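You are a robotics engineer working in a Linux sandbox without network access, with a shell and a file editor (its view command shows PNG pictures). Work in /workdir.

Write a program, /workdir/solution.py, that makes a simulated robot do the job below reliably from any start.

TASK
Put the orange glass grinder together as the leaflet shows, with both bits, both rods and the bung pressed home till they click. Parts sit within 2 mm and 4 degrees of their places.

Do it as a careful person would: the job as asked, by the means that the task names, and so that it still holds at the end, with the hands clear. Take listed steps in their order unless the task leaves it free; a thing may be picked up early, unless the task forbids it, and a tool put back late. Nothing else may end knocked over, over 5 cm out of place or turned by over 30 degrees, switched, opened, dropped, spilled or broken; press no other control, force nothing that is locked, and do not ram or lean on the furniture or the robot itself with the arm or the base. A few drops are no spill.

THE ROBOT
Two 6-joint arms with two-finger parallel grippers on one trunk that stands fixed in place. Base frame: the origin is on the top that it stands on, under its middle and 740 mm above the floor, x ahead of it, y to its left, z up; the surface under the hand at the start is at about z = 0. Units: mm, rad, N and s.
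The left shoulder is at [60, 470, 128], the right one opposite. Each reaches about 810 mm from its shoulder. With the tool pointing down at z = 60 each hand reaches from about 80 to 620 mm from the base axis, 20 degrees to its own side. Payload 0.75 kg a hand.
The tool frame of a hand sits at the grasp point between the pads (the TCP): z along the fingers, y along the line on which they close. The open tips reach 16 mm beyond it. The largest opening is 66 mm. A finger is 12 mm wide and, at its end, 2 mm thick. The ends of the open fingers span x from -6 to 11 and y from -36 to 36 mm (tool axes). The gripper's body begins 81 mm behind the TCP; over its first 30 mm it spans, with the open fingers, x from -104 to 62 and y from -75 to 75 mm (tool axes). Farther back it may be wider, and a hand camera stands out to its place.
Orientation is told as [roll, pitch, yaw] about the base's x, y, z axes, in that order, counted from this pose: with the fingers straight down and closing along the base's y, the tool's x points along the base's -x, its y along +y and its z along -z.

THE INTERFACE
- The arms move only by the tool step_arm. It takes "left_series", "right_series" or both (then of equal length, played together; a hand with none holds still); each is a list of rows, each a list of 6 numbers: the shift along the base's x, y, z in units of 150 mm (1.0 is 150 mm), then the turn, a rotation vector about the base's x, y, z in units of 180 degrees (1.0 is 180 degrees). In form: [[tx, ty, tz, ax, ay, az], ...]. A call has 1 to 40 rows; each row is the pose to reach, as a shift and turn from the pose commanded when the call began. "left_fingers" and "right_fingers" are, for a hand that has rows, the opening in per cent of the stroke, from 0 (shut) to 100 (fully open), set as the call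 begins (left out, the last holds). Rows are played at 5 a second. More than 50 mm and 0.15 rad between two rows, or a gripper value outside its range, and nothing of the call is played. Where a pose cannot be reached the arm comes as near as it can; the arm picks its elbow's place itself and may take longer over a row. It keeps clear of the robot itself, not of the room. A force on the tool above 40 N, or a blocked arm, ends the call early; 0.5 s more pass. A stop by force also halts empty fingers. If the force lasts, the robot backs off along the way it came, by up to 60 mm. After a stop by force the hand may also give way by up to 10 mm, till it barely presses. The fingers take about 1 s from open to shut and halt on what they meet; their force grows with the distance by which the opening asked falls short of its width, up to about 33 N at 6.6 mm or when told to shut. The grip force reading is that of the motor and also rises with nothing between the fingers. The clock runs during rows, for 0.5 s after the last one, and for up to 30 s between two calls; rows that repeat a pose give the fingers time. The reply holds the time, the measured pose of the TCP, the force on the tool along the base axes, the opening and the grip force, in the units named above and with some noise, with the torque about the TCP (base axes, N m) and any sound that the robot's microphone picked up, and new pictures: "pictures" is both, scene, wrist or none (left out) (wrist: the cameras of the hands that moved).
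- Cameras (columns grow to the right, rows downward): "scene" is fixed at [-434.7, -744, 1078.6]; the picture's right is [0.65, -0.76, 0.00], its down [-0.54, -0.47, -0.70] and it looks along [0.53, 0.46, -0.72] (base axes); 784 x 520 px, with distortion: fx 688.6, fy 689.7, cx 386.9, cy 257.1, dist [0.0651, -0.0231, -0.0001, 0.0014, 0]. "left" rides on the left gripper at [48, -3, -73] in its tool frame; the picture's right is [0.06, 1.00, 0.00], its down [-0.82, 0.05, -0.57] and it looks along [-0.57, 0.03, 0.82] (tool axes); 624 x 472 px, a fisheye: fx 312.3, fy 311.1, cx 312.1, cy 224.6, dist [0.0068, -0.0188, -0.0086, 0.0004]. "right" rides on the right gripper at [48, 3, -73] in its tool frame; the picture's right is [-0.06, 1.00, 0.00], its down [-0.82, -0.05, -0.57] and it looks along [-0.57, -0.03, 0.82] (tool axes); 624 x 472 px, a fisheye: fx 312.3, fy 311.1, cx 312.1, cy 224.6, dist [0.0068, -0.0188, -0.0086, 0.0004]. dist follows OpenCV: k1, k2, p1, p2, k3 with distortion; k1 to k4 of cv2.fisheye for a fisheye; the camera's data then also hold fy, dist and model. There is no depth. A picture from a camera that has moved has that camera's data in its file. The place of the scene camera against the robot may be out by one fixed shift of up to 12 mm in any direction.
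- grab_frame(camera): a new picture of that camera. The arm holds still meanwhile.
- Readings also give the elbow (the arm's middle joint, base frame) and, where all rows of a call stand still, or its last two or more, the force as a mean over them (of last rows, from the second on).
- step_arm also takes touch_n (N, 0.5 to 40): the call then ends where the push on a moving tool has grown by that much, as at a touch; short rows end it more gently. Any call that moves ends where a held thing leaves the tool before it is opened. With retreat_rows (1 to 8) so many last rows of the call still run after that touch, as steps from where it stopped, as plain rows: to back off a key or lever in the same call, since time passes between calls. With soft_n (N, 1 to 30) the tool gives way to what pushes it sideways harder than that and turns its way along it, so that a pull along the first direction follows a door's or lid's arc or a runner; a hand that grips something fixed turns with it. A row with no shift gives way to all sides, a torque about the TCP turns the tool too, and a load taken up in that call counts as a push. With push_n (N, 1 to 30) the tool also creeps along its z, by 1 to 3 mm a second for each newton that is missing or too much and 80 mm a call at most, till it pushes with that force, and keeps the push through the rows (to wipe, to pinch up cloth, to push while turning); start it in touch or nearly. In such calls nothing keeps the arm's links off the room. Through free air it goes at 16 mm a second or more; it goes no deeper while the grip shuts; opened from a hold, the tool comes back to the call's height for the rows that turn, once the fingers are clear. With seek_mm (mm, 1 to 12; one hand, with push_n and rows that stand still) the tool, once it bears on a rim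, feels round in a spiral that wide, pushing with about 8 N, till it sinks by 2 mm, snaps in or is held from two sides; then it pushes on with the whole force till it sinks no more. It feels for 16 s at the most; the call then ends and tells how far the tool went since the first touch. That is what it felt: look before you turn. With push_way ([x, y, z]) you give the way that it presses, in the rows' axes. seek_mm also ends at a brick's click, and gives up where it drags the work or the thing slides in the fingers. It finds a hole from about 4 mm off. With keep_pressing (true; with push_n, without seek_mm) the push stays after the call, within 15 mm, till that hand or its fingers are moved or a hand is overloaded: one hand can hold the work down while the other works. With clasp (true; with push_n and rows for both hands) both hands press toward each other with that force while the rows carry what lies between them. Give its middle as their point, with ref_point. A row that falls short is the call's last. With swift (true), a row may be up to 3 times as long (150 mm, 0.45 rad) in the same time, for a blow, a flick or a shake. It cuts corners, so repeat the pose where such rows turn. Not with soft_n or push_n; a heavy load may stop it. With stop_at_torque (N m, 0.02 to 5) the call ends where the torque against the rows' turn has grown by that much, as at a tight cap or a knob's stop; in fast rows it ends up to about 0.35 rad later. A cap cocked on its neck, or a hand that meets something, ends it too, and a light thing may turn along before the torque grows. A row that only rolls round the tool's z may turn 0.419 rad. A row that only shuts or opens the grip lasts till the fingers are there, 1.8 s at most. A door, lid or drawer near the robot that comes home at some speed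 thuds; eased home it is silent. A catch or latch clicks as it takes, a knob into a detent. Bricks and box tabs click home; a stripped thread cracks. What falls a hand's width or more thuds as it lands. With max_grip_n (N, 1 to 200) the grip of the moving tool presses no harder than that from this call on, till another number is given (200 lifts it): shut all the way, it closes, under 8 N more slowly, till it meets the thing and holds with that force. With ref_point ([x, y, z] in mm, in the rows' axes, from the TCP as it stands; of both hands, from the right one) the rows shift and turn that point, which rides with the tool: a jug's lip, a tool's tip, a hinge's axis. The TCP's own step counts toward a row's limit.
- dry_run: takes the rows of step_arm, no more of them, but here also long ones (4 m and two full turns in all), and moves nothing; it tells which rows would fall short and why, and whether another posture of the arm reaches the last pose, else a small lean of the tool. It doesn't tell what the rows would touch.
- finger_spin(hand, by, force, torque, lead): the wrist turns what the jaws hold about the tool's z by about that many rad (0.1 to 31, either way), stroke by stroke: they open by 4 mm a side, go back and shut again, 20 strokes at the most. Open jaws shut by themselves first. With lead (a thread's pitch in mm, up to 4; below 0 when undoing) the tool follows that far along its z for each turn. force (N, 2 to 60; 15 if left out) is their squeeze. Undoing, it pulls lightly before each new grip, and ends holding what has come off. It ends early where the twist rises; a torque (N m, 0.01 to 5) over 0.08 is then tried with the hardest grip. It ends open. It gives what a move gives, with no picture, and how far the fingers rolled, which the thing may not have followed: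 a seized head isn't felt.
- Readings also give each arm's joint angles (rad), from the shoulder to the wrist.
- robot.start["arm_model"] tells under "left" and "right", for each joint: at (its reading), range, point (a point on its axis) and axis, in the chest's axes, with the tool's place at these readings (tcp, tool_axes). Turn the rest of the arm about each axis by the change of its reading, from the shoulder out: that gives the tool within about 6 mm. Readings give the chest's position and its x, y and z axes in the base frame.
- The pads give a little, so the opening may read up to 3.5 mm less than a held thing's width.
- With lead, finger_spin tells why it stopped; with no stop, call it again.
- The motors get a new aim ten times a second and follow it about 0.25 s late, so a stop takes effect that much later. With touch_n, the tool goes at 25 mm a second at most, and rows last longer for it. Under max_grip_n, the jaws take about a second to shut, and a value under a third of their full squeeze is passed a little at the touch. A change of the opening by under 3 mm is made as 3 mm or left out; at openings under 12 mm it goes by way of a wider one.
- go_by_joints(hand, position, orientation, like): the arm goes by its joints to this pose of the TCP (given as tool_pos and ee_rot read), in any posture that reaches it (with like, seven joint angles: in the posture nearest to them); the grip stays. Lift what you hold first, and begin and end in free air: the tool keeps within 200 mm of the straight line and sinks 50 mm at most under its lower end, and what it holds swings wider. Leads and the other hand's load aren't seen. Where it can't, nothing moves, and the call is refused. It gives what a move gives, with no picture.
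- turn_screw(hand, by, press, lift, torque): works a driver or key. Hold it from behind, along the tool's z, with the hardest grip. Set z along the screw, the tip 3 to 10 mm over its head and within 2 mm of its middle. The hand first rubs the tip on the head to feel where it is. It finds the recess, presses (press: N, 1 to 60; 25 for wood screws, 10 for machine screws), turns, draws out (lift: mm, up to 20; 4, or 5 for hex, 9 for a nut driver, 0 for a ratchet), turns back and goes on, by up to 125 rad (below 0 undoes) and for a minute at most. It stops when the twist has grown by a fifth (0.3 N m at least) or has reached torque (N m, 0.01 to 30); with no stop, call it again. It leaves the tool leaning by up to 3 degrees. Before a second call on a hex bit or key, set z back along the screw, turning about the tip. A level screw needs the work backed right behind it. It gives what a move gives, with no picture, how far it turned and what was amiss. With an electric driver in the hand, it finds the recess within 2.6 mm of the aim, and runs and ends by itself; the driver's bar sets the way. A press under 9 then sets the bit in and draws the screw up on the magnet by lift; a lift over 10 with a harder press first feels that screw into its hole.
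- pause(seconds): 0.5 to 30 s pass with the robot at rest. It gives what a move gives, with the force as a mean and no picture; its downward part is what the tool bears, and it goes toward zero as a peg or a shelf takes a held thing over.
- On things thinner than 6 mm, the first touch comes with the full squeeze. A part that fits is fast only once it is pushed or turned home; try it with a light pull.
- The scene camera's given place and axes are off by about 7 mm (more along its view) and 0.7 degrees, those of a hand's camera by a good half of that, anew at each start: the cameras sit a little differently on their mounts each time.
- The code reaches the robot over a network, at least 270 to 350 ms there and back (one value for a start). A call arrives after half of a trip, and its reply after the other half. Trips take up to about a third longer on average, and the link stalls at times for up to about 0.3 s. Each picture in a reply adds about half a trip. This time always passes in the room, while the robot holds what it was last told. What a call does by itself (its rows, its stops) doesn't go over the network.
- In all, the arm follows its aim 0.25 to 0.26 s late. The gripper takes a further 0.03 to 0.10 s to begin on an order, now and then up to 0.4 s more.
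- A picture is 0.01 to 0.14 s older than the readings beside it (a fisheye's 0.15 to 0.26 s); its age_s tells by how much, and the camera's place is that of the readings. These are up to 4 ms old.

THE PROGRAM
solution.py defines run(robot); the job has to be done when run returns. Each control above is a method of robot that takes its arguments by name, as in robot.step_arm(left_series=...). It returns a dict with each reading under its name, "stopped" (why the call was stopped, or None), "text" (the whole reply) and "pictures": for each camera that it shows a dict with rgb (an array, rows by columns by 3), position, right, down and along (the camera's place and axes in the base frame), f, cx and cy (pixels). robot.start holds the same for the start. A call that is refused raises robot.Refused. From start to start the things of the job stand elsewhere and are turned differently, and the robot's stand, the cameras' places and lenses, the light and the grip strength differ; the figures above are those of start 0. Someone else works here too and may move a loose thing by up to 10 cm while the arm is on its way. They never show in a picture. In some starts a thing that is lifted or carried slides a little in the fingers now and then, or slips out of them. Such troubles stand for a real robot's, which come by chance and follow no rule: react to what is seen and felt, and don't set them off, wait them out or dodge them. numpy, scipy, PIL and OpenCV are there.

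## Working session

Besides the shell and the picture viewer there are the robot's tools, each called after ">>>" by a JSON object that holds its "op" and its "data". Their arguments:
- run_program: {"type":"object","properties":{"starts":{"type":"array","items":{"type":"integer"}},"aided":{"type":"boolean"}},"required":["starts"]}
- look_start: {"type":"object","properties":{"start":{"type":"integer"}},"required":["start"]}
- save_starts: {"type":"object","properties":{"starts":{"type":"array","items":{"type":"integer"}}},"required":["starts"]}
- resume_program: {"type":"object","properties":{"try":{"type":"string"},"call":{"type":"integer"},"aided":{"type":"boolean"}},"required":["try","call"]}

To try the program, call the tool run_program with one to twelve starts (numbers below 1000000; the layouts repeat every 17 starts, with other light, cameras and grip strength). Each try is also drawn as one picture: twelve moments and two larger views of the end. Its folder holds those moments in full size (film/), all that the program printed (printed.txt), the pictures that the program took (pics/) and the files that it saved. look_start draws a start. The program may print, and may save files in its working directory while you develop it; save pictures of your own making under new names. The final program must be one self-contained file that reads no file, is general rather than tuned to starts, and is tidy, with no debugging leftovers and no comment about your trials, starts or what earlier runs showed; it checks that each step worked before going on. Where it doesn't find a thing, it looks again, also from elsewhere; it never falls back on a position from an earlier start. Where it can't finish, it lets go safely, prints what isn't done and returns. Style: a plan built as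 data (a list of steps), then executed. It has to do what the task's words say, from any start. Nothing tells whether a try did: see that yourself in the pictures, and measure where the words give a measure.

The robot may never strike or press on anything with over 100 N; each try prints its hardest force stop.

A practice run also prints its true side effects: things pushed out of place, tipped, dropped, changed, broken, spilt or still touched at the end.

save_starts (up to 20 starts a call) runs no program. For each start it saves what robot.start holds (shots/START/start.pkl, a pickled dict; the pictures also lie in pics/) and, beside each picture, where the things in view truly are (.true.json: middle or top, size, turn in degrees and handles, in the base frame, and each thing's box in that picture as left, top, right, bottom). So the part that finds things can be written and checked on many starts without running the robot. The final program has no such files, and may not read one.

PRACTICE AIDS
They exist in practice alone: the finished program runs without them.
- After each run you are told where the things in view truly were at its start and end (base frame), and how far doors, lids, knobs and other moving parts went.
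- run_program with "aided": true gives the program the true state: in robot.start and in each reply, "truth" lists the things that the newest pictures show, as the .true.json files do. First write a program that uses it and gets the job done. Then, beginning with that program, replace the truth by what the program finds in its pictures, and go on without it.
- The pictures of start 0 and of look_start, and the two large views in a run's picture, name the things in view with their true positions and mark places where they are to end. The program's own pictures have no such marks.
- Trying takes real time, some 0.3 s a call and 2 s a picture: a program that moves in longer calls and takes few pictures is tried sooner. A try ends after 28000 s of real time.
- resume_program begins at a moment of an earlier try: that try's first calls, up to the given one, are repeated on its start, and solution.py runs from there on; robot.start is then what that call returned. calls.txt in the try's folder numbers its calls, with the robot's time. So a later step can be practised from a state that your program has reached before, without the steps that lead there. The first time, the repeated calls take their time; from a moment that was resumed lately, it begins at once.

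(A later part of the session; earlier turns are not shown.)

```bash
cd /workdir/dev && ls && wc -l p??_*.py && cat mk.sh && cat p00_head.py p10_shape.py p15_parts.py
```

```text
an1.py
col.py
core.py
cu.py
dbg1.py
dbg2.py
dbg3.py
e1.py
e2.py
e3.py
e4.py
e5.py
e6.py
fake.py
fing.pkl
fing0.py
fing1.py
fing2.py
fing3.py
fits0.pkl
hv.py
id1.py
id2.py
id3.py
id4.py
id5.py
id6.pkl
id6.py
id7.py
jl.py
js.py
kcal.py
kcal2.py
kin.py
kobs.pkl
lib0.py
meas0.py
meas1.py
meas2.py
mk.sh
p00_head.py
p10_shape.py
p15_parts.py
p20_picture.py
p30_hand.py
p40_arm.py
p50_belief.py
p55_view.py
p60_room.py
p70_rig.py
p75_grips.py
p80_job.py
prof.py
replay0.py
replay1.py
replay2.py
rp.py
sc.py
sv.py
t1.py
t2.py
t3.py
t_held.py
t_held2.py
t_plan.py
tr.py
view.py
x_id.py
x_id2.py
x_log.py
x_rig.py
   72 p00_head.py
  152 p10_shape.py
  174 p15_parts.py
  264 p20_picture.py
   42 p30_hand.py
  156 p40_arm.py
  117 p50_belief.py
  228 p55_view.py
  102 p60_room.py
  206 p70_rig.py
  103 p75_grips.py
  219 p80_job.py
 1835 total
#!/bin/bash
cd /workdir/dev; cat p[0-9][0-9]_*.py "$@" > /workdir/solution.py
import collections
import functools
import itertools
import re

import cv2
import numpy as np
from scipy.ndimage import gaussian_filter1d
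from scipy.spatial.transform import Rotation

DEG = np.pi / 180
EX, EY, EZ = np.eye(3)
HANDS = ("left", "right")


# ------------------------------------------------------------------ geometry

def turn(vector):
    """Rotation matrix of a rotation vector."""
    return cv2.Rodrigues(np.asarray(vector, float))[0]


def frame(position=(0, 0, 0), rotation=None):
    T = np.eye(4)
    T[:3, 3] = position
    if rotation is not None:
        T[:3, :3] = rotation
    return T


def inverse(T):
    return frame(-T[:3, :3].T @ T[:3, 3], T[:3, :3].T)


def apply(T, points):
    return np.asarray(points, float) @ T[:3, :3].T + T[:3, 3]


def nudge(T, d):
    """T shifted by d[:3] and turned by d[3:], both in its own axes."""
    return T @ frame(d[:3], turn(d[3:]))


def offset(A, B):
    """The d for which nudge(A, d) is B."""
    T = inverse(A) @ B
    return np.r_[T[:3, 3], Rotation.from_matrix(T[:3, :3]).as_rotvec()]


def skew(v):
    return np.array([[0, -v[2], v[1]], [v[2], 0, -v[0]], [-v[1], v[0], 0.0]])


def riding(T):
    """Matrix that turns a nudge of a frame into the nudge of a frame riding on it at T."""
    R = T[:3, :3].T
    return np.block([[R, -R @ skew(T[:3, 3])], [np.zeros((3, 3)), R]])


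def unit(v):
    v = np.asarray(v, float)
    return v / np.maximum(np.linalg.norm(v, axis=-1, keepdims=True), 1e-12)


def angle_between(a, b):
    return float(np.arccos(np.clip(unit(a) @ unit(b), -1, 1)))


def spread(*sigmas):
    """Covariance of a pose from three sigmas in mm and three in degrees."""
    return np.diag(np.square(np.array(sigmas) * [1, 1, 1, DEG, DEG, DEG]))


# ------------------------------------------------------------------ shapes

# Colours of lit tops, by what factors they may look darker or lighter, and how much their tint varies.
COLOURS = dict(table=(75, 114, 110, 0.4, 1.5, 1), orange=(166, 90, 52, 0.35, 1.5, 1), white=(160, 160, 145, 0.48, 1.8, 1),
               black=(52, 53, 50, 0.0, 1.55, 1), grey=(100, 100, 90, 0.5, 2.5, 1), grit=(85, 90, 78, 0.4, 2.5, 1.1),
               red=(124, 36, 29, 0.3, 1.7, 1.6), yellow=(161, 145, 47, 0.35, 1.6, 1.1), brass=(130, 103, 38, 0.45, 2, 1.6),
               olive=(52, 60, 22, 0.5, 2.6, 1.6), steel=(85, 90, 82, 0.4, 2.2, 1.2), wood=(136, 116, 82, 0.45, 1.6, 1),
               hole=(21, 20, 12, 0.0, 2.5, 2.5))
NAMES, DARK = list(COLOURS), 15.0
TONES = np.log(np.array([c[:3] for c in COLOURS.values()]) + DARK)
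SHINY = np.isin(NAMES, ["brass", "olive", "steel", "grit"])


class Shape:
    """A rigid thing made of boxes and upright cylinders, with sample points on its edges."""

    def __init__(self, pitch):
        self.pitch = pitch
        self.boxes, self.posts, self.limbs, self.panes = [], [], [], []
        self.points, self.tangents, self.inward = np.zeros((3, 0, 3))
        self.trust = np.zeros(0)

    def edge(self, points, tangents, trust, inward=(0, 0, 0)):
        self.points = np.vstack([self.points, points])
        self.tangents = np.vstack([self.tangents, np.broadcast_to(tangents, points.shape)])
        self.inward = np.vstack([self.inward, np.broadcast_to(inward, points.shape)])
        self.trust = np.r_[self.trust, np.broadcast_to(trust, len(points))]

    def stations(self, length):
        n = max(1, int(length / self.pitch + 0.43))
        return (np.arange(n) + 0.5) / n

    def line(self, a, b, trust=1.0):
        a, b = np.array(a, float), np.array(b, float)
        self.edge(a + np.outer(self.stations(np.linalg.norm(b - a)), b - a), unit(b - a), trust)

    def ring(self, x, y, z, r, trust=1.0):
        a = 2 * np.pi * self.stations(2 * np.pi * r * max(1, self.pitch / 1.5))
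        c, s = np.cos(a), np.sin(a)
        self.edge(np.c_[x + r * c, y + r * s, z + 0 * a], np.c_[-s, c, 0 * a], trust)

    def box(self, xs, ys, zs, colour, trust=1.0, foot=0.0):
        xs, ys = sorted(xs), sorted(ys)
        self.boxes.append(np.r_[xs[0], ys[0], zs[0], xs[1], ys[1], zs[1], NAMES.index(colour)])
        corners = [(xs[0], ys[0]), (xs[1], ys[0]), (xs[1], ys[1]), (xs[0], ys[1])]
        for a, b in zip(corners, corners[1:] + corners[:1]):
            if trust:
                self.line(a + (zs[1],), b + (zs[1],), trust)
                self.line(a + (zs[0],), a + (zs[1],), trust)
            if foot:
                self.line(a + (zs[0],), b + (zs[0],), foot)

    def post(self, x, y, r, zs, colour, trust=1.0, foot=0.0, side=None):
        self.posts.append(np.r_[x, y, r, zs, NAMES.index(colour)])
        side = trust if side is None else side
        if trust:
            self.ring(x, y, zs[1], r, trust)
        if foot:
            self.ring(x, y, zs[0], r, foot)
        if side:
            for s in self.stations((zs[1] - zs[0]) * max(1, self.pitch / 1.5)):
                self.limbs.append((x, y, zs[0] + s * (zs[1] - zs[0]), r, side))

    def hole(self, x, y, r, z, colour="hole", trust=1.0):
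        self.post(x, y, r, (z - 0.3, z + 0.01), colour, trust, side=0)

    def spot(self, x, y, z, half, trust):
        """A dark square printed on a light top."""
        for way in (EX, EY, -EX, -EY):
            self.edge(np.array([[x, y, z]]) + half * way, np.cross(EZ, way), trust, -way)

    def take_in(self, other, shift):
        """Adds another shape, shifted."""
        x, y, z = shift
        self.boxes += [b + [x, y, z, x, y, z, 0] for b in other.boxes]
        self.posts += [p + [x, y, 0, z, z, 0] for p in other.posts]
        self.limbs += [np.add(limb, [x, y, z, 0, 0]) for limb in other.limbs]
        self.edge(other.points + shift, other.tangents, other.trust, other.inward)

    def samples(self, eye):
        """Edge points as seen from eye: places, tangents, the way into printed squares, weights."""
        points, tangents, inward, trust = [self.points], [self.tangents], [self.inward], [self.trust]
        if self.limbs:
            limbs = np.array(self.limbs)
            to_eye = eye[:2] - limbs[:, :2]
            ratio = limbs[:, 3] / np.maximum(np.linalg.norm(to_eye, axis=1), 1e-6)
            for sign in (1, -1):
                a = np.arctan2(to_eye[:, 1], to_eye[:, 0]) + sign * np.arccos(np.minimum(ratio, 1))
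                points.append(limbs[:, :3] + limbs[:, 3:4] * np.c_[np.cos(a), np.sin(a), 0 * a])
                tangents.append(np.tile(EZ, (len(a), 1)))
                inward.append(np.zeros((len(a), 3)))
                trust.append(limbs[:, 4] * (ratio < 0.6))
        return [np.concatenate(v) for v in (points, tangents, inward, trust)]

    def bounds(self):
        """The lowest and the highest corner of a box round the thing."""
        corners = [b[i:i + 3] for b in self.boxes + self.panes for i in (0, 3)]
        corners += [np.r_[p[:2] + sign * p[2], p[4 if sign > 0 else 3]] for p in self.posts for sign in (-1, 1)]
        return np.min(corners or self.points, 0), np.max(corners or self.points, 0)

    def distance(self, points):
        """How far the points lie outside the thing."""
        best = np.full(len(points), np.inf)
        gaps = [np.maximum(b[:3] - points, points - b[3:6]) for b in self.boxes + self.panes]
        gaps += [np.c_[np.hypot(*(points[:, :2] - p[:2]).T) - p[2], np.maximum(p[3] - points[:, 2], points[:, 2] - p[4])]
                 for p in self.posts]
        for gap in gaps:
            best = np.minimum(best, np.linalg.norm(np.maximum(gap, 0), axis=1) + np.minimum(gap.max(1), 0))
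        return best

    def cast(self, eye, rays, shrink=0.0):
        """First hits of rays from eye: distances, normals, colour numbers."""
        n = len(rays)
        rays = np.where(np.abs(rays) < 1e-9, 1e-9, rays)
        best, normal, colour = np.full(n, np.inf), np.zeros((n, 3)), np.zeros(n, int)
        for b in self.boxes:
            t0, t1 = (b[:3] + shrink - eye) / rays, (b[3:6] - shrink - eye) / rays
            near = np.minimum(t0, t1)
            t = near.max(1)
            hit = (t < np.maximum(t0, t1).min(1)) & (t > 0) & (t < best)
            best[hit], colour[hit] = t[hit], b[6]
            normal[hit] = -np.sign(rays[hit]) * (near[hit] == t[hit, None])
        flat = np.sum(rays[:, :2] ** 2, 1)
        for p in self.posts:
            o = eye[:2] - p[:2]
            mid = -(rays[:, :2] @ o) / flat
            square = mid ** 2 - (o @ o - (p[2] - shrink) ** 2) / flat
            half = np.sqrt(np.maximum(square, 0))
            t0, t1 = (p[3] + shrink - eye[2]) / rays[:, 2], (p[4] - shrink - eye[2]) / rays[:, 2]
            t = np.maximum(mid - half, np.minimum(t0, t1))
            hit = (square > 0) & (t < np.minimum(mid + half, np.maximum(t0, t1))) & (t > 0) & (t < best)
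            best[hit], colour[hit] = t[hit], p[5]
            wall = np.c_[(o + t[hit, None] * rays[hit, :2]) / p[2], np.zeros(hit.sum())]
            normal[hit] = np.where((t == mid - half)[hit, None], wall, -np.sign(rays[hit, 2:]) * EZ)
        return best, normal, colour


def cast_all(bodies, rays, shrink=0.0):
    """First hits of camera rays on (shape, pose in the camera) pairs; a miss has the table's colour."""
    n = len(rays)
    best, normal, colour = np.full(n, np.inf), np.zeros((n, 3)), np.zeros(n, int)
    for shape, T in bodies:
        low, high = shape.bounds
        middle = apply(T, (low + high) / 2)
        near = np.flatnonzero(middle @ middle - np.maximum(rays @ middle, 0) ** 2 < np.sum((high - low + 2 - 2 * shrink) ** 2) / 4)
        if len(near):
            t, normals, colours = shape.cast(inverse(T)[:3, 3], rays[near] @ T[:3, :3], shrink)
            hit = t < best[near]
            best[near[hit]], normal[near[hit]], colour[near[hit]] = t[hit], normals[hit] @ T[:3, :3].T, colours[hit]
    return best, normal, colour


# ------------------------------------------------------------------ the things of the job

TOP, STAND_TOP = 72.0, 18.0  # heights of the motor base's top and of the stand
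LEDGE, PLATE = 19.0, 6.6  # height of the pan's ledges, thickness of the grid
SHAFT, SOCKET_X, SOCKET_Y = (0, 5), 60, 78


def base_shape():
    s = Shape(4.0)
    s.box((-84.7, 84.7), (-94.8, 94.8), (5, TOP), "orange", foot=0.3)
    for k in (1, -1):
        s.box((k * 69, k * 75.8), (-30, 0), (TOP, TOP + 5.9), "orange", foot=0.5)
        s.box((-15, 15), (k * 69 - 15, k * 75.8 - 15), (TOP, TOP + 5.9), "orange", foot=0.5)
        s.hole(k * SOCKET_X, SOCKET_Y, 5.65, TOP)
    s.post(*SHAFT, 5.95, (TOP, TOP + 21.5), "steel", foot=0.5)
    s.post(*SHAFT, 4, (TOP, TOP + 52.5), "steel", trust=0.3, side=1)
    return s


def pan_shape():
    s = Shape(3.0)
    s.box((-67.9, 67.9), (-67.9, 67.9), (0, 3.6), "black", trust=0, foot=0.3)
    for k in (1, -1):
        s.box((k * 65.15, k * 67.9), (-67.9, 67.9), (0, 25.3), "black")
        s.box((-67.9, 67.9), (k * 65.15, k * 67.9), (0, 25.3), "black")
        s.box((k * 59.3, k * 65.15), (-65.15, 65.15), (3.6, LEDGE - 0.5), "black", foot=0.5)
        s.line((-65, k * 65.15, 3.6), (65, k * 65.15, 3.6), 0.5)
    s.post(0, 20, 9.4, (3.6, 16), "black", foot=0.5)
    s.hole(0, 20, 7.1, 16)
    return s


def grid_shape():
    s = Shape(3.0)
    s.box((-64.2, 64.2), (-64.2, 9.4), (0, PLATE), "white", foot=0.3)
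    s.box((-64.2, 64.2), (44.6, 64.2), (0, PLATE), "white", foot=0.3)
    for k in (1, -1):
        s.box((k * 10.6, k * 64.2), (9.4, 30.4), (0, PLATE), "white", foot=0.3)
        s.box((k * 13.6, k * 64.2), (30.4, 44.6), (0, PLATE), "white", foot=0.3)
        s.box((k * 59.6, k * 62.8), (-44.8, 44.8), (PLATE, 22.5), "white")
    s.hole(36, -40, 5.95, PLATE)
    for i, j in itertools.product(range(-6, 7), repeat=2):
        if not (abs(i) <= 1 <= j <= 5 or abs(i) == 2 and 3 <= j <= 5 or 3 <= i <= 5 and -5 <= j <= -4):
            s.spot(9 * i, 9 * j, PLATE + 0.18, 2.95, 0.5)
    return s


def sponge_shape():
    s = Shape(1.5)
    s.box((-12, 12), (-5.2, 5.2), (0, 46), "yellow", trust=0.5, foot=0.5)
    s.box((-13, 13), (-6.5, 6.5), (1.5, 44.5), "yellow", foot=1)
    return s


def bung_shape():
    s = Shape(1.5)
    s.post(0, 0, 4.2, (0, 1.2), "red", trust=0, foot=0.3)
    s.post(0, 0, 5.4, (1.2, 7), "red", trust=0, foot=0.5, side=0.5)
    s.post(0, 0, 11, (7, 17.4), "red", foot=1)
    s.post(0, 0, 9.7, (17.4, 19), "red", trust=0.5, side=0)
    return s


def large_bit_shape():
    s = Shape(1.5)
    s.post(0, 0, 9.45, (0, 2), "olive", trust=0.3, foot=1, side=1)
    s.post(0, 0, 9.45, (2, 16.8), "grit")
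    s.post(0, 0, 9.45, (16.8, 21.98), "olive", trust=0, side=1)
    s.hole(0, 0, 9.45, 21.98, "brass")
    s.hole(0, 0, 4.3, 22)
    return s


def small_bit_shape():
    s = Shape(1.5)
    s.post(0, 0, 7.05, (0, 14), "olive", trust=0, foot=1, side=1)
    s.hole(0, 0, 7.05, 14, "brass")
    s.post(0, 0, 2.9, (15.9, 28.6), "grit", foot=0.5)
    return s


def rod_shape():
    s = Shape(1.5)
    s.post(0, 0, 5, (1.5, 14), "steel", trust=0, foot=0.3, side=1)
    s.post(0, 0, 3.5, (0, 1.5), "steel", trust=0, foot=0.3)
    s.post(0, 0, 7.95, (14, 24), "black", foot=1)
    s.post(0, 0, 4.97, (24, 71.5), "steel", trust=0, foot=0.5, side=1)
    s.post(0, 0, 3.3, (71.5, 75), "steel", trust=0.5, side=0)
    return s


def shield_shape():
    s = Shape(2.0)
    for k in (1, -1):
        s.post(k * SOCKET_X, 0, 8.8, (0, 32), "black", foot=1)
        s.hole(k * SOCKET_X, 0, 5.6, 32, trust=0.3)
    s.box((-51.9, 51.9), (-2.5, 2.5), (95, 102), "black", foot=1)
    s.panes.append(np.array([-52, -2, 0, 52, 2, 96]))
    return s


def stand_shape(*load):
    s = Shape(3.0)
    for shape, shift in load:
        s.take_in(shape, shift)
    s.box((-169.6, 169.6), (-29.8, 29.8), (0, STAND_TOP - 0.4), "wood", foot=0.3)
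    for x in (40, 90, 140):
        s.hole(x, 0, 5.9, STAND_TOP - 0.3)
    for x in (-140, -20):
        s.post(x, 0, 4.5, (STAND_TOP, 32), "wood", trust=0.3)
    return s


def leaflet_shape():
    """The sheet and its prop, in the axes of the leaning sheet."""
    s = Shape(8.0)
    s.box((-210, 210), (-0.5, 0), (0, 297), "white", trust=0)
    s.line((-210, -0.5, 0), (210, -0.5, 0))
    for x in (-210, 210):
        s.line((x, -0.5, 0), (x, -0.5, 110))
    s.box((71.5, 132), (-0.6, -0.5), (10.5, 77.5), "orange", trust=1, foot=1)
    s.box((78, 126), (-0.7, -0.6), (14, 62), "grey", trust=0)
    s.panes.append(np.array([-210, 0, -90, 210, 170, 297]))
    return s


def fixed_shape():
    """The robot's mast and the feet of its arms."""
    s = Shape(50)
    s.post(0, 0, 60, (0, 70), "black", trust=0)
    s.post(0, 0, 40, (0, 1000), "black", trust=0)
    for side in (1, -1):
        s.post(60, side * 470, 115, (0, 30), "black", trust=0)
        s.post(60, side * 470, 70, (0, 165), "black", trust=0)
    return s


def resting(shape, axis, angle):
    """The pose in which the shape lies on a level top when tipped by that many degrees."""
    R = turn(axis * angle * DEG)
    return frame((0, 0, -min(shape.points @ R[2])), R)


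class Kind:
    """What is known of a thing: its shape, its telling colours, how often it repeats round its
    axis (0 if round), and the ways in which it can lie besides standing upright."""

    def __init__(self, shape, colours, repeats, tipped=(), upright=np.eye(4)):
        self.shape, self.colours, self.repeats = shape, colours, repeats
        self.rests = [upright] + [resting(shape, axis, angle) for axis, angle in tipped]
        self.middle, self.size = np.mean(shape.bounds, 0), np.ptp(shape.bounds, axis=0)


YELLOWS = ["yellow", "brass", "olive"]
ROD = Kind(rod_shape(), ["steel", "black"], 0, [(EX, 93.5)])
KINDS = {
    "base": Kind(base_shape(), ["orange"], 1),
    "stand": Kind(stand_shape(), ["wood"], 1),
    "pan": Kind(pan_shape(), ["black"], 1),
    "grid": Kind(grid_shape(), ["white"], 1),
    "leaflet": Kind(leaflet_shape(), ["white"], 1, upright=frame((0, 0, 10), turn(-31 * DEG * EX))),
    "shield": Kind(shield_shape(), ["black"], 2, [(EX, 94)]),
    "sponge": Kind(sponge_shape(), YELLOWS, 2, [(EX, 90), (EY, 90)]),
    "large bit": Kind(large_bit_shape(), YELLOWS, 0, [(EX, 90), (EX, 180)]),
    "small bit": Kind(small_bit_shape(), YELLOWS, 0, [(EX, 90)]),
    "bung": Kind(bung_shape(), ["red"], 0, [(EX, 46), (EX, 90), (EX, 180)]),
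    "first rod": ROD,
    "second rod": ROD,
}
ON_STAND = {"first rod": (90, 0, 4), "second rod": (40, 0, 4), "shield": (-80, 0, STAND_TOP)}
LOADED_STAND = stand_shape(*[(KINDS[name].shape, shift) for name, shift in ON_STAND.items()])
FIXED = fixed_shape()
```

```bash
cd /workdir/dev && cat p20_picture.py p30_hand.py p40_arm.py
```

```text
# ------------------------------------------------------------------ pictures


class Picture:
    """One camera picture with its lens; `clear` marks the pixels that show the room."""

    def __init__(self, data, gain=1.0):
        self.rgb = (np.asarray(data["rgb"]) * np.float32(gain)).astype(np.float32)
        self.maps = {}
        self.focal = np.array([data["f"], data.get("fy", data["f"])])
        self.centre = np.array([data["cx"], data["cy"]])
        self.dist = np.array(data.get("dist", [0, 0, 0, 0, 0]), float)
        self.fisheye = data.get("model") == "fisheye"
        axes = np.array([data["right"], data["down"], data["along"]], float).T
        self.read = frame(data["position"], Rotation.from_matrix(axes).as_matrix())
        rows, columns = self.rgb.shape[:2]
        self.clear = np.zeros((rows, columns), np.uint8)
        self.clear[3:-3, 3:-3] = 1
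        if self.fisheye:
            v, u = np.mgrid[:rows, :columns]
            self.clear[np.hypot(u - self.centre[0], v - self.centre[1]) > 0.98 * self.focal[0]] = 0

    def bend(self, t):
        k, s = self.dist, t * t
        if self.fisheye:
            return t * (1 + s * (k[0] + s * (k[1] + s * (k[2] + s * k[3]))))
        return t * (1 + s * (k[0] + s * k[1]))

    def project(self, P):
        r = np.maximum(np.hypot(P[..., 0], P[..., 1]), 1e-9)
        t = np.minimum(np.arctan2(r, P[..., 2]), 1.5 if self.fisheye else 0.9)
        return P[..., :2] * (self.bend(t if self.fisheye else np.tan(t)) / r)[..., None] * self.focal + self.centre

    def rays(self, pixels):
        m = (np.asarray(pixels, float) - self.centre) / self.focal
        r = np.maximum(np.linalg.norm(m, axis=-1, keepdims=True), 1e-9)
        t = np.minimum(r, 1.4)
        for _ in range(6):
            t = np.minimum(t + r - self.bend(t), 1.5)
        t = t if self.fisheye else np.arctan(t)
        return np.concatenate([m / r * np.sin(t), np.cos(t)], -1)

    def cells(self, pixels):
        rows, columns = self.clear.shape
        return np.clip(pixels[..., 1] + 0.5, 0, rows - 1).astype(int), np.clip(pixels[..., 0] + 0.5, 0, columns - 1).astype(int)

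    def shows(self, pixels):
        return self.clear[self.cells(pixels)] > 0

    def likeness(self, colour):
        """How much each pixel looks like that colour, from 0 to 1."""
        if colour not in self.maps:
            *rgb, darkest, lightest, play = COLOURS[colour]
            seen = cv2.GaussianBlur(self.rgb, (3, 3), 0.7)
            level = np.clip(seen @ np.ones(3, np.float32) / sum(rgb), darkest, lightest)
            miss = np.log((seen + DARK) / (level[..., None] * np.float32(rgb) + DARK))
            redder, yellower = 1 / 0.15 / play, 1 / 0.2 / play
            miss = np.square(miss @ np.float32([[redder, 0, 2], [-redder, yellower, 2], [0, -yellower, 2]])) @ np.ones(3, np.float32)
            self.maps[colour] = 1 / (1 + miss ** 2)
        return self.maps[colour]

    def colours(self, pixels):
        pixels = pixels.astype(np.float32)
        return cv2.remap(self.rgb, pixels[..., 0], pixels[..., 1], cv2.INTER_CUBIC, borderMode=cv2.BORDER_REPLICATE)


class Outline:
    """The edges of a body that a picture should show, and the edges found near them.

    Away from the bare table, a crease or a shiny face may show with any contrast.
    """

    WEIGH = np.eye(3) - 0.4 / 3

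    def __init__(self, picture, shape, T, others, up, on_table):
        self.picture = picture
        points, tangents, inward, trust = shape.samples(inverse(T)[:3, 3])
        P = apply(T, points)
        pixels = picture.project(P)
        along = (picture.project(P + 0.1 * tangents @ T[:3, :3].T) - pixels) / 0.1
        normals = unit(along) @ np.array([[0, 1], [-1, 0]])
        index = np.flatnonzero((trust > 0) & picture.shows(pixels))
        bodies = [(shape, T)] + others
        depth = cast_all(bodies, unit(P[index]), 0.2)[0]
        index = index[depth > np.linalg.norm(P[index], axis=1) - 0.3]
        sides = []
        for sign in (-1, 1):
            t, normal, colour = cast_all(bodies, picture.rays(pixels[index] + sign * 1.3 * normals[index]))
            shade = np.where(np.isinf(t), 0, np.log(0.6 + 0.4 * np.clip(normal @ up, -0.3, 1)))
            sides.append((np.minimum(t, 1e4), TONES[colour] + shade[:, None], colour))
        change = sides[1][1] - sides[0][1]
        into = picture.project(P[index] + inward[index] @ T[:3, :3].T) - pixels[index]
        into = np.sum(into * normals[index], 1)
        printed = np.any(inward[index] != 0, axis=1)
        change[printed] = np.outer(np.sign(into[printed]), TONES[NAMES.index("grey")] - TONES[NAMES.index("white")])
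        change = change @ self.WEIGH
        size = np.linalg.norm(change, axis=1)
        apart = np.abs(sides[1][0] - sides[0][0]) > 0.03 * sides[0][0]
        keep = np.where(printed, np.abs(into) > 0.6, (size > 0.08) | apart)
        self.index = index = index[keep]
        self.points, self.normals, self.pixels = points[index], normals[index], pixels[index]
        self.way = unit(change[keep]) * (size[keep] > 0.08)[:, None]
        self.size = size[keep]
        unsure = ((sides[0][2] == sides[1][2]) & ~printed | SHINY[sides[0][2]] | SHINY[sides[1][2]]) & (not on_table)
        self.least = np.where((unsure | (size <= 0.08))[keep], 0.6, 0.25)[:, None]
        length = np.linalg.norm(along[index], axis=1) * min(shape.pitch, 3.0)
        self.weight = trust[index] * np.minimum(1, length / 4) * np.clip(self.size / 0.4, 0.3, 1)
        self.slopes = self.derivative(T)

    def derivative(self, T):
        """Pixels that each point moves across its edge for a nudge of the body."""
        P = apply(T, self.points)
        moves = [self.picture.project(P + 0.05 * T[:3, k]) - self.picture.project(P - 0.05 * T[:3, k]) for k in range(3)]
        shift = np.stack([np.sum(m * self.normals, 1) for m in moves], 1) / 0.1
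        return np.c_[shift, np.cross(self.points, shift)]

    def search(self, reach, count=4):
        """Keeps the best edges within reach pixels of each point: their offsets and strengths."""
        steps = np.arange(-np.ceil(reach) - 3, np.ceil(reach) + 3.1, 0.5)
        spots = self.pixels[:, None] + steps[:, None] * self.normals[:, None]
        along = (self.normals @ np.array([[0, -1], [1, 0]]))[:, None]
        profile = sum(self.picture.colours(spots + k * along) for k in (-1.1, 0, 1.1)) / 3
        slope = gaussian_filter1d(profile, 1.3, axis=1, order=1) * 2
        level = np.maximum(gaussian_filter1d(profile, 4, axis=1), 0) + DARK
        relative = (slope / level) @ self.WEIGH
        signed = np.einsum("nsc,nc->ns", relative, self.way)
        whole = np.linalg.norm(relative, axis=2)
        strength = np.maximum(signed, 0) / np.maximum(whole, 1e-6)
        strength = self.least + (1 - self.least) * strength ** 2
        strength *= whole ** 2 / (whole ** 2 + (0.025 + 0.04 * self.size[:, None]) ** 2)
        sharp = np.linalg.norm(gaussian_filter1d((np.maximum(profile, 0) / 100) ** 2, 1.3, axis=1, order=1), axis=2)
        a, b, c = sharp[:, :-2], sharp[:, 1:-1], sharp[:, 2:]
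        peak = (b > a) & (b >= c) & self.picture.shows(spots[:, 1:-1]) & (np.abs(steps[1:-1]) <= reach)
        where = steps[1:-1] + 0.25 * (a - c) / np.minimum(a - 2 * b + c, -1e-9)
        strength = strength[:, 1:-1] * peak
        best = np.argsort(-strength, axis=1)[:, :count]
        self.found = np.take_along_axis(where, best, 1)
        self.strength = np.take_along_axis(strength, best, 1)

    def match(self, moved, sigma):
        """For points moved by so many pixels: the gap to the best edge, and how well it agrees."""
        gaps = self.found - moved[..., None]
        merit = self.strength * np.exp(-0.5 * (gaps / sigma) ** 2)
        best = merit.argmax(-1)[..., None]
        return np.take_along_axis(gaps, best, -1)[..., 0], np.take_along_axis(merit, best, -1)[..., 0]


class Fit:
    """A body's pose in the camera, fitted to a picture from a guess with that covariance.

    `info` and `pull` are the normal equations of the picture alone, for a nudge of `pose`;
    `score` is the share of the expected edges that was found, `support` their amount.
    """

    NOISE = 0.55

    def __init__(self, picture, shape, guess, covariance, others=(), up=-EZ, on_table=True, slack=None, seed=0):
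        self.pose, self.score, self.support = guess, 0.0, 0.0
        self.info, self.pull = np.zeros((6, 6)), np.zeros(6)
        prior = np.linalg.inv(covariance)
        for stage, sigma in enumerate((1.6, 1.1, 0.7, 0.6)):
            self.outline = o = Outline(picture, shape, self.pose, list(others), up, on_table)
            if o.weight.sum() < 4:
                self.score = self.support = 0.0
                return
            d = np.zeros(6)
            if stage == 0:
                if slack:
                    covariance = np.linalg.inv(prior + o.slopes.T @ o.slopes / (len(o.slopes) * slack ** 2) * 3)
                doubt = np.sqrt(np.percentile(np.einsum("ni,ij,nj->n", o.slopes, covariance, o.slopes), 85))
                o.search(np.clip(3 * doubt, 4, 45), 4 if doubt < 4 else 7)
                d = self.explore(o, covariance, doubt, np.random.default_rng(seed))
            else:
                o.search(6 if stage == 1 else 3, 3)
            gone = offset(guess, self.pose)
            for _ in range(6):
                gap, merit = o.match(o.slopes @ d, sigma)
                weighted = o.slopes.T * (o.weight * merit / self.NOISE ** 2)
                self.info, self.pull = weighted @ o.slopes, weighted @ gap
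                step = np.linalg.solve(self.info + prior, self.pull - prior @ (gone + d))
                d, self.pull = d + step, self.pull - self.info @ step
            self.pose = nudge(self.pose, d)
        self.gap, self.merit = o.match(o.slopes @ d, 0.9)
        self.support = float(o.weight @ self.merit)
        self.score = self.support / o.weight.sum()

    @staticmethod
    def explore(o, covariance, doubt, rng):
        """The best nudge among many drawn from the covariance and then drawn closer together."""
        if doubt < 0.8:
            return np.zeros(6)
        pick = rng.permutation(len(o.weight))[:260]
        slopes, weight = o.slopes[pick], o.weight[pick] / o.weight[pick].sum()
        grid = np.arange(-60, 60.1, 0.5)
        gaps = o.found[pick, None] - grid[:, None]
        root = np.linalg.cholesky(covariance)
        draws = 1.3 * rng.standard_normal((2500 if doubt > 2.5 else 500, 6))
        draws[0] = 0
        sigma, scatter = max(1.5, 0.3 * doubt), 0.5
        for stage in range(7):
            table = np.max(o.strength[pick, None] * np.exp(-0.5 * (gaps / sigma) ** 2), axis=2)
            cells = np.clip(np.rint(draws @ (slopes @ root).T * 2 + 120), 0, 240).astype(int)
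            value = table[np.arange(len(pick)), cells] @ weight - 0.002 * np.sum(draws ** 2, 1)
            best = draws[np.argsort(-value)[:max(4, 40 >> stage // 2)]]
            draws = np.vstack([best, np.repeat(best, 800 // len(best), 0)])
            draws[len(best):] += scatter * rng.standard_normal((len(draws) - len(best), 6)) * rng.random((len(draws) - len(best), 1))
            sigma, scatter = max(1.1, 0.75 * sigma), 0.7 * scatter
        return root @ best[0]



class Patch:
    """Points on a body with their colours, and points just beside it that should lack these colours."""

    SPOTS = np.sin(np.random.default_rng(0).uniform(-1.9, 1.9, (420, 3)))

    def __init__(self, picture, shape, T, others=()):
        self.picture, self.pose = picture, T
        low, high = shape.bounds
        rim = np.clip(0.05 * max(high - low), 2.5, 12)
        rays = unit(apply(T, (low + high) / 2 + self.SPOTS * ((high - low) / 2 + rim)))
        depth, _, colour = cast_all([(shape, T)], rays)
        beside = np.isinf(depth)
        depth = np.where(beside, cast_all([(shape, T)], rays, -rim)[0], depth)
        behind, _, backdrop = cast_all(others, rays)
        self.own = [NAMES[i] for i in np.unique(colour[~beside]) if np.mean(colour[~beside] == i) > 0.12]
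        keep = np.isfinite(depth) & (depth < behind + rim * beside)
        keep &= ~beside | ~np.isin(backdrop, [NAMES.index(c) for c in self.own])
        self.share = np.sum(keep & ~beside) / max(1, np.sum(~beside))
        self.points = apply(inverse(T), rays[keep] * depth[keep, None])
        self.colour = np.where(beside, -1, colour)[keep]
        self.colour[(self.points[:, 2] > 130) & beside[keep]] = -2

    def judge(self, nudges):
        """For each nudge: its merit, how well the colours agree, and the share of the body in view."""
        R = self.pose[:3, :3] @ Rotation.from_rotvec(nudges[:, 3:]).as_matrix()
        P = self.points @ R.transpose(0, 2, 1) + apply(self.pose, nudges[:, :3])[:, None]
        v, u = self.picture.cells(self.picture.project(P.astype(np.float32)))
        shown, fits = self.picture.clear[v, u], np.zeros(u.shape)
        inside, beside = self.colour >= 0, self.colour == -1
        for i in np.unique(self.colour[inside]):
            fits[:, self.colour == i] = self.picture.likeness(NAMES[i])[v[:, self.colour == i], u[:, self.colour == i]]
        for colour in self.own:
            fits[:, beside] = np.maximum(fits[:, beside], self.picture.likeness(colour)[v[:, beside], u[:, beside]])
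        good, bad = (fits * shown) @ inside, (fits * shown) @ beside
        merit = (good - 0.45 * (shown @ inside.astype(float))) / (1 + inside.sum()) - 0.5 * bad / (1 + beside.sum())
        agreement = good / (1 + shown @ inside.astype(float)) * (1 - bad / (1 + shown @ beside.astype(float)))
        return merit, agreement, self.share * (shown @ inside.astype(float)) / (1 + inside.sum())

    def rate(self):
        return [float(v[0]) for v in self.judge(np.zeros((1, 6)))]

    def search(self, covariance, rounds=6):
        """The pose of most merit among many drawn from the covariance and then drawn closer together."""
        rng, root = np.random.default_rng(0), np.linalg.cholesky(covariance)
        draws, scatter = 1.3 * rng.standard_normal((300, 6)), 0.6
        draws[0] = 0
        for _ in range(rounds):
            value = self.judge(draws @ root.T)[0] - 0.002 * np.sum(draws ** 2, 1)
            best = draws[np.argsort(-value)[:6]]
            draws = np.vstack([best, np.repeat(best, 18, 0) + scatter * rng.standard_normal((108, 6)) * rng.random((108, 1))])
            scatter *= 0.65
        return nudge(self.pose, root @ best[0])

# ------------------------------------------------------------------ the hand as its camera sees it

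PAD = frame((2.5, 0, 11))  # the spot between the pads that takes hold of a thing, in the tool
# Corners of a finger in tool axes, y counted from the pad: tip (two), back, far edge, knuckle, root.
TIP_NEAR, TIP_FAR, BACK, FAR = (8.04, 0.24, 17.05), (-2.0, -0.2, 15.86), (15.86, 20.33, -25), (-25.55, 6.46, -48)
KNUCKLE = [(17.5, 26, -35), (28, 24, -48), (25.5, 27, -55), (17, 30, -73), (10, 30, -90), (-35, 6, -85), (-29, 7, -56)]


def finger_points(corners, side, opening):
    return (np.array(corners, float) + [0, opening / 2, 0]) * [1, side, 1]


def finger_shape(opening):
    shape = Shape(1.0)
    for side in (1, -1):
        for a, b, start, end, n, inward in ((TIP_NEAR, TIP_FAR, 0.2, 0.8, 5, side * EY), (TIP_NEAR, BACK, 0.08, 0.8, 30, -EX),
                                            (TIP_FAR, FAR, 0.04, 0.85, 40, side * EY)):
            a, b = finger_points([a, b], side, opening)
            shape.edge(a + np.outer(np.linspace(start, end, n), b - a), unit(b - a), 1.0, inward)
    return shape


def camera_mount(pictures, side, opening):
    """Where the camera truly sits on the tool, from where its pictures show the fingers."""
    axes = [[0.06 * side, -0.8167, -0.574], [0.9982, 0.049 * side, 0.0344 * side], [0, -0.575, 0.8181]]
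    drawn = frame((47.6, -3 * side, -73.1), Rotation.from_matrix(axes).as_matrix())
    fits = [Fit(picture, finger_shape(opening), inverse(drawn), spread(3, 3, 5, 0.25, 0.25, 0.25), seed=seed)
            for picture in pictures for seed in range(3)]
    return inverse(max(fits, key=lambda fit: fit.score).pose)


def mask_fingers(picture, mount, opening):
    """Takes the fingers and the gripper's body out of the picture's clear area."""
    covered = np.zeros_like(picture.clear)
    for side in (1, -1):
        corners = finger_points([FAR, TIP_FAR, TIP_NEAR, BACK] + KNUCKLE + [FAR], side, opening)
        path = np.concatenate([np.linspace(a, b, 8) for a, b in zip(corners, corners[1:])])
        cv2.fillPoly(covered, [np.rint(picture.project(apply(inverse(mount), path))).astype(np.int32)], 1)
    covered[425:] = 1
    picture.clear[cv2.dilate(covered, cv2.getStructuringElement(cv2.MORPH_ELLIPSE, (7, 7))) > 0] = 0



# ------------------------------------------------------------------ the arms

UPPER_ARM, FOREARM, HAND = np.array([59.55, 0, 300.0]), 300.0, 199.75
TOOL_AXES = np.array([[0, 0, 1], [0, 1, 0], [-1, 0, 0.0]])
LOW = np.array([-3.05, -1.81, -1.33, -3.05, 0.0, -3.05])
HIGH = np.array([3.05, 1.22, 1.53, 3.05, 2.19, 3.05])
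MM_PER_RAD = np.array([450, 500, 400, 200, 200, 100.0])
DOWN = np.diag([-1.0, 1, -1])


def about(axis, angles):
    """Rotation matrices about the x, y or z axis (0, 1, 2) for an array of angles."""
    R = np.zeros(np.shape(angles) + (3, 3))
    i, j = (axis + 1) % 3, (axis + 2) % 3
    R[..., axis, axis] = 1
    R[..., i, i] = R[..., j, j] = np.cos(angles)
    R[..., j, i] = np.sin(angles)
    R[..., i, j] = -np.sin(angles)
    return R


def links(q):
    """Elbow, wrist and tool frame, counted from the shoulder, for one or many sets of joint angles."""
    upper = about(2, q[..., 0]) @ about(1, q[..., 1])
    lower = upper @ about(1, q[..., 2])
    hand = lower @ about(0, q[..., 3]) @ about(1, q[..., 4]) @ about(0, q[..., 5])
    elbow = upper @ UPPER_ARM
    wrist = elbow + FOREARM * lower[..., 0]
    T = np.zeros(q.shape[:-1] + (4, 4))
    T[..., :3, :3], T[..., :3, 3], T[..., 3, 3] = hand @ TOOL_AXES, wrist + HAND * hand[..., 0], 1
    return elbow, wrist, T


def forward(q):
    return links(q)[2]


def backward(T):
    """Joint angles for tool frames counted from the shoulder; out of reach, the arm is stretched."""
    wrist = T[..., :3, 3] - HAND * T[..., :3, 2]
    far, upper = np.linalg.norm(wrist, axis=-1), np.linalg.norm(UPPER_ARM)
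    rise = np.arcsin(wrist[..., 2] / far)
    at_shoulder = np.arccos(np.clip((upper ** 2 + far ** 2 - FOREARM ** 2) / (2 * upper * far), -1, 1))
    at_wrist = np.arccos(np.clip((FOREARM ** 2 + far ** 2 - upper ** 2) / (2 * FOREARM * far), -1, 1))
    waist = np.arctan2(wrist[..., 1], wrist[..., 0])
    shoulder = np.arctan2(UPPER_ARM[2], UPPER_ARM[0]) - rise - at_shoulder
    R = about(1, rise - at_wrist) @ about(2, -waist) @ T[..., :3, :3] @ TOOL_AXES.T
    return np.stack([waist, shoulder, at_wrist - rise - shoulder, np.arctan2(R[..., 1, 0], -R[..., 2, 0]),
                     np.arccos(np.clip(R[..., 0, 0], -1, 1)), np.arctan2(R[..., 0, 1], R[..., 0, 2])], -1)


def jacobian(q):
    """The nudge of the tool for a turn of each joint."""
    T = inverse(forward(q)) @ forward(q + 1e-6 * np.eye(6))
    return np.c_[T[:, :3, 3], T[:, 2, 1], T[:, 0, 2], T[:, 1, 0]].T / 1e-6


def over(waist, reach, height, lean=0):
    """Joint angles with the tool at that reach and height, leaning outward by so many degrees."""
    return backward(frame(rotation=turn(EZ * waist * DEG)) @ frame((reach, 0, height - 128), turn(-EY * lean * DEG) @ DOWN))


def dead_band(q):
    """How far each joint sags from its aim, and by how much more the aim must lead it before it turns."""
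    reach = np.hypot(*links(q)[1][:2])
    return np.array([0, 0.053 * reach, 6.5, 0, 0, 0]) * 1e-3, np.array([3, 6 + 0.032 * reach, 3, 3.5, 4.5, 3.5]) * 1e-3


class Arm:
    """One arm in its own joint angles: where they are and what they are told."""

    WORTH_TURNING_BACK = np.array([1, 5, 3, 2, 2, 2]) * 1e-3

    def __init__(self, robot, name):
        self.robot, self.name = robot, name
        self.side = 1 if name == "left" else -1
        self.shoulder = frame(np.add(robot.start["arm_model"][name]["point"][1], robot.start["chest position"]))
        self.bias, self.clicks = np.zeros(6), 0
        self.read(robot.start)
        self.lose_aim()

    def read(self, reply):
        self.reply = reply
        rotation = Rotation.from_euler("xyz", reply[self.name + "_ee_rot"]).as_matrix() @ DOWN
        self.joints = backward(inverse(self.shoulder) @ frame(reply[self.name + "_tool_pos"], rotation))
        self.opening = reply[self.name + "_grip_width"]
        self.force = np.array(reply[self.name + "_force"])
        self.clicks += bool(re.search("heard:.*(snap|click)", reply.get("text", "")))

    def lose_aim(self):
        """After the robot has moved the aim by itself, it can only be guessed."""
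        self.aim, self.aim_known = self.joints - dead_band(self.joints)[0] + self.bias, False

    def regain_aim(self):
        """In free air: sets the aim outright to where the arm stands."""
        if not self.aim_known:
            self.bias = np.zeros(6)
            self.lose_aim()
            T = self.shoulder @ forward(self.aim)
            try:
                self.read(self.robot.go_by_joints(hand=self.name, position=T[:3, 3].tolist(), like=list(self.reply[self.name + "_joint angles"]),
                                                  orientation=Rotation.from_matrix(T[:3, :3] @ DOWN).as_euler("xyz").tolist()))
                self.aim_known = True
            except self.robot.Refused:
                pass

    def lead(self, path):
        """Aims that take the joints along the path in spite of their friction, and which way each is driven last."""
        aims, anchor, aim, driven = [], self.joints, self.aim, np.zeros(6)
        for q in path:
            sag, play = dead_band(q)
            way = np.sign(q - anchor)
            back = way * (aim - anchor + sag - self.bias) < 0
            moved = np.abs(q - anchor) > np.where(back, self.WORTH_TURNING_BACK, 0.0007)
            aim = np.where(moved, q - sag + self.bias + way * play, aim)
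            anchor, driven = np.where(moved, q, anchor), np.where(moved, way, driven)
            aims.append(aim)
        return np.array(aims), driven

    def send(self, aims, opening=None, **options):
        """Plays the aims, with rows put in where they lie too far apart; tells why it stopped early."""
        rows = [self.aim]
        for aim in aims:
            d = offset(forward(rows[-1]), forward(aim))
            n = int(max(np.linalg.norm(d[:3]) / 46, np.linalg.norm(d[3:]) / 0.14)) + 1
            rows += list(np.linspace(rows[-1], aim, n + 1)[1:])
        rows = np.array(rows[1:])
        if opening is not None:
            options[self.name + "_fingers"] = float(np.clip(opening / 0.66, 0, 100))
        while len(rows):
            start, T = forward(self.aim), forward(rows[:40])
            turns = Rotation.from_matrix(T[:, :3, :3] @ start[:3, :3].T).as_rotvec()
            n = int(np.argmax(np.r_[np.linalg.norm(turns, axis=1), 4] > 2.9))
            series = np.c_[(T[:, :3, 3] - start[:3, 3]) / 150, turns / np.pi][:n]
            self.read(self.robot.step_arm(**{self.name + "_series": series.tolist()}, **options))
            self.aim, rows = rows[n - 1], rows[n:]
            astray = np.abs(self.aim - self.joints).max() > 0.16
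            if self.reply["stopped"] or astray or "push_n" in options:
                self.lose_aim()
                return self.reply["stopped"] or (None if "push_n" in options else "the arm fell short of its way")
        return None

    def follow(self, path, **options):
        """Moves through free air along the path of joint angles, and learns from where the joints come to rest."""
        before = self.joints
        aims, driven = self.lead(path)
        stopped = self.send(np.vstack([aims, aims[-1], aims[-1]]), **options)
        if not stopped:
            sag, play = dead_band(self.joints)
            miss = self.aim - self.joints + sag - driven * play - self.bias
            turned = (driven != 0) & (np.abs(self.joints - before) > 0.004)
            stuck = (driven != 0) & (miss * driven > 0)
            self.bias += np.where(turned | stuck, [0.4, 0.8, 0.6, 0.4, 0.4, 0.4] * miss, 0)
        return stopped
```

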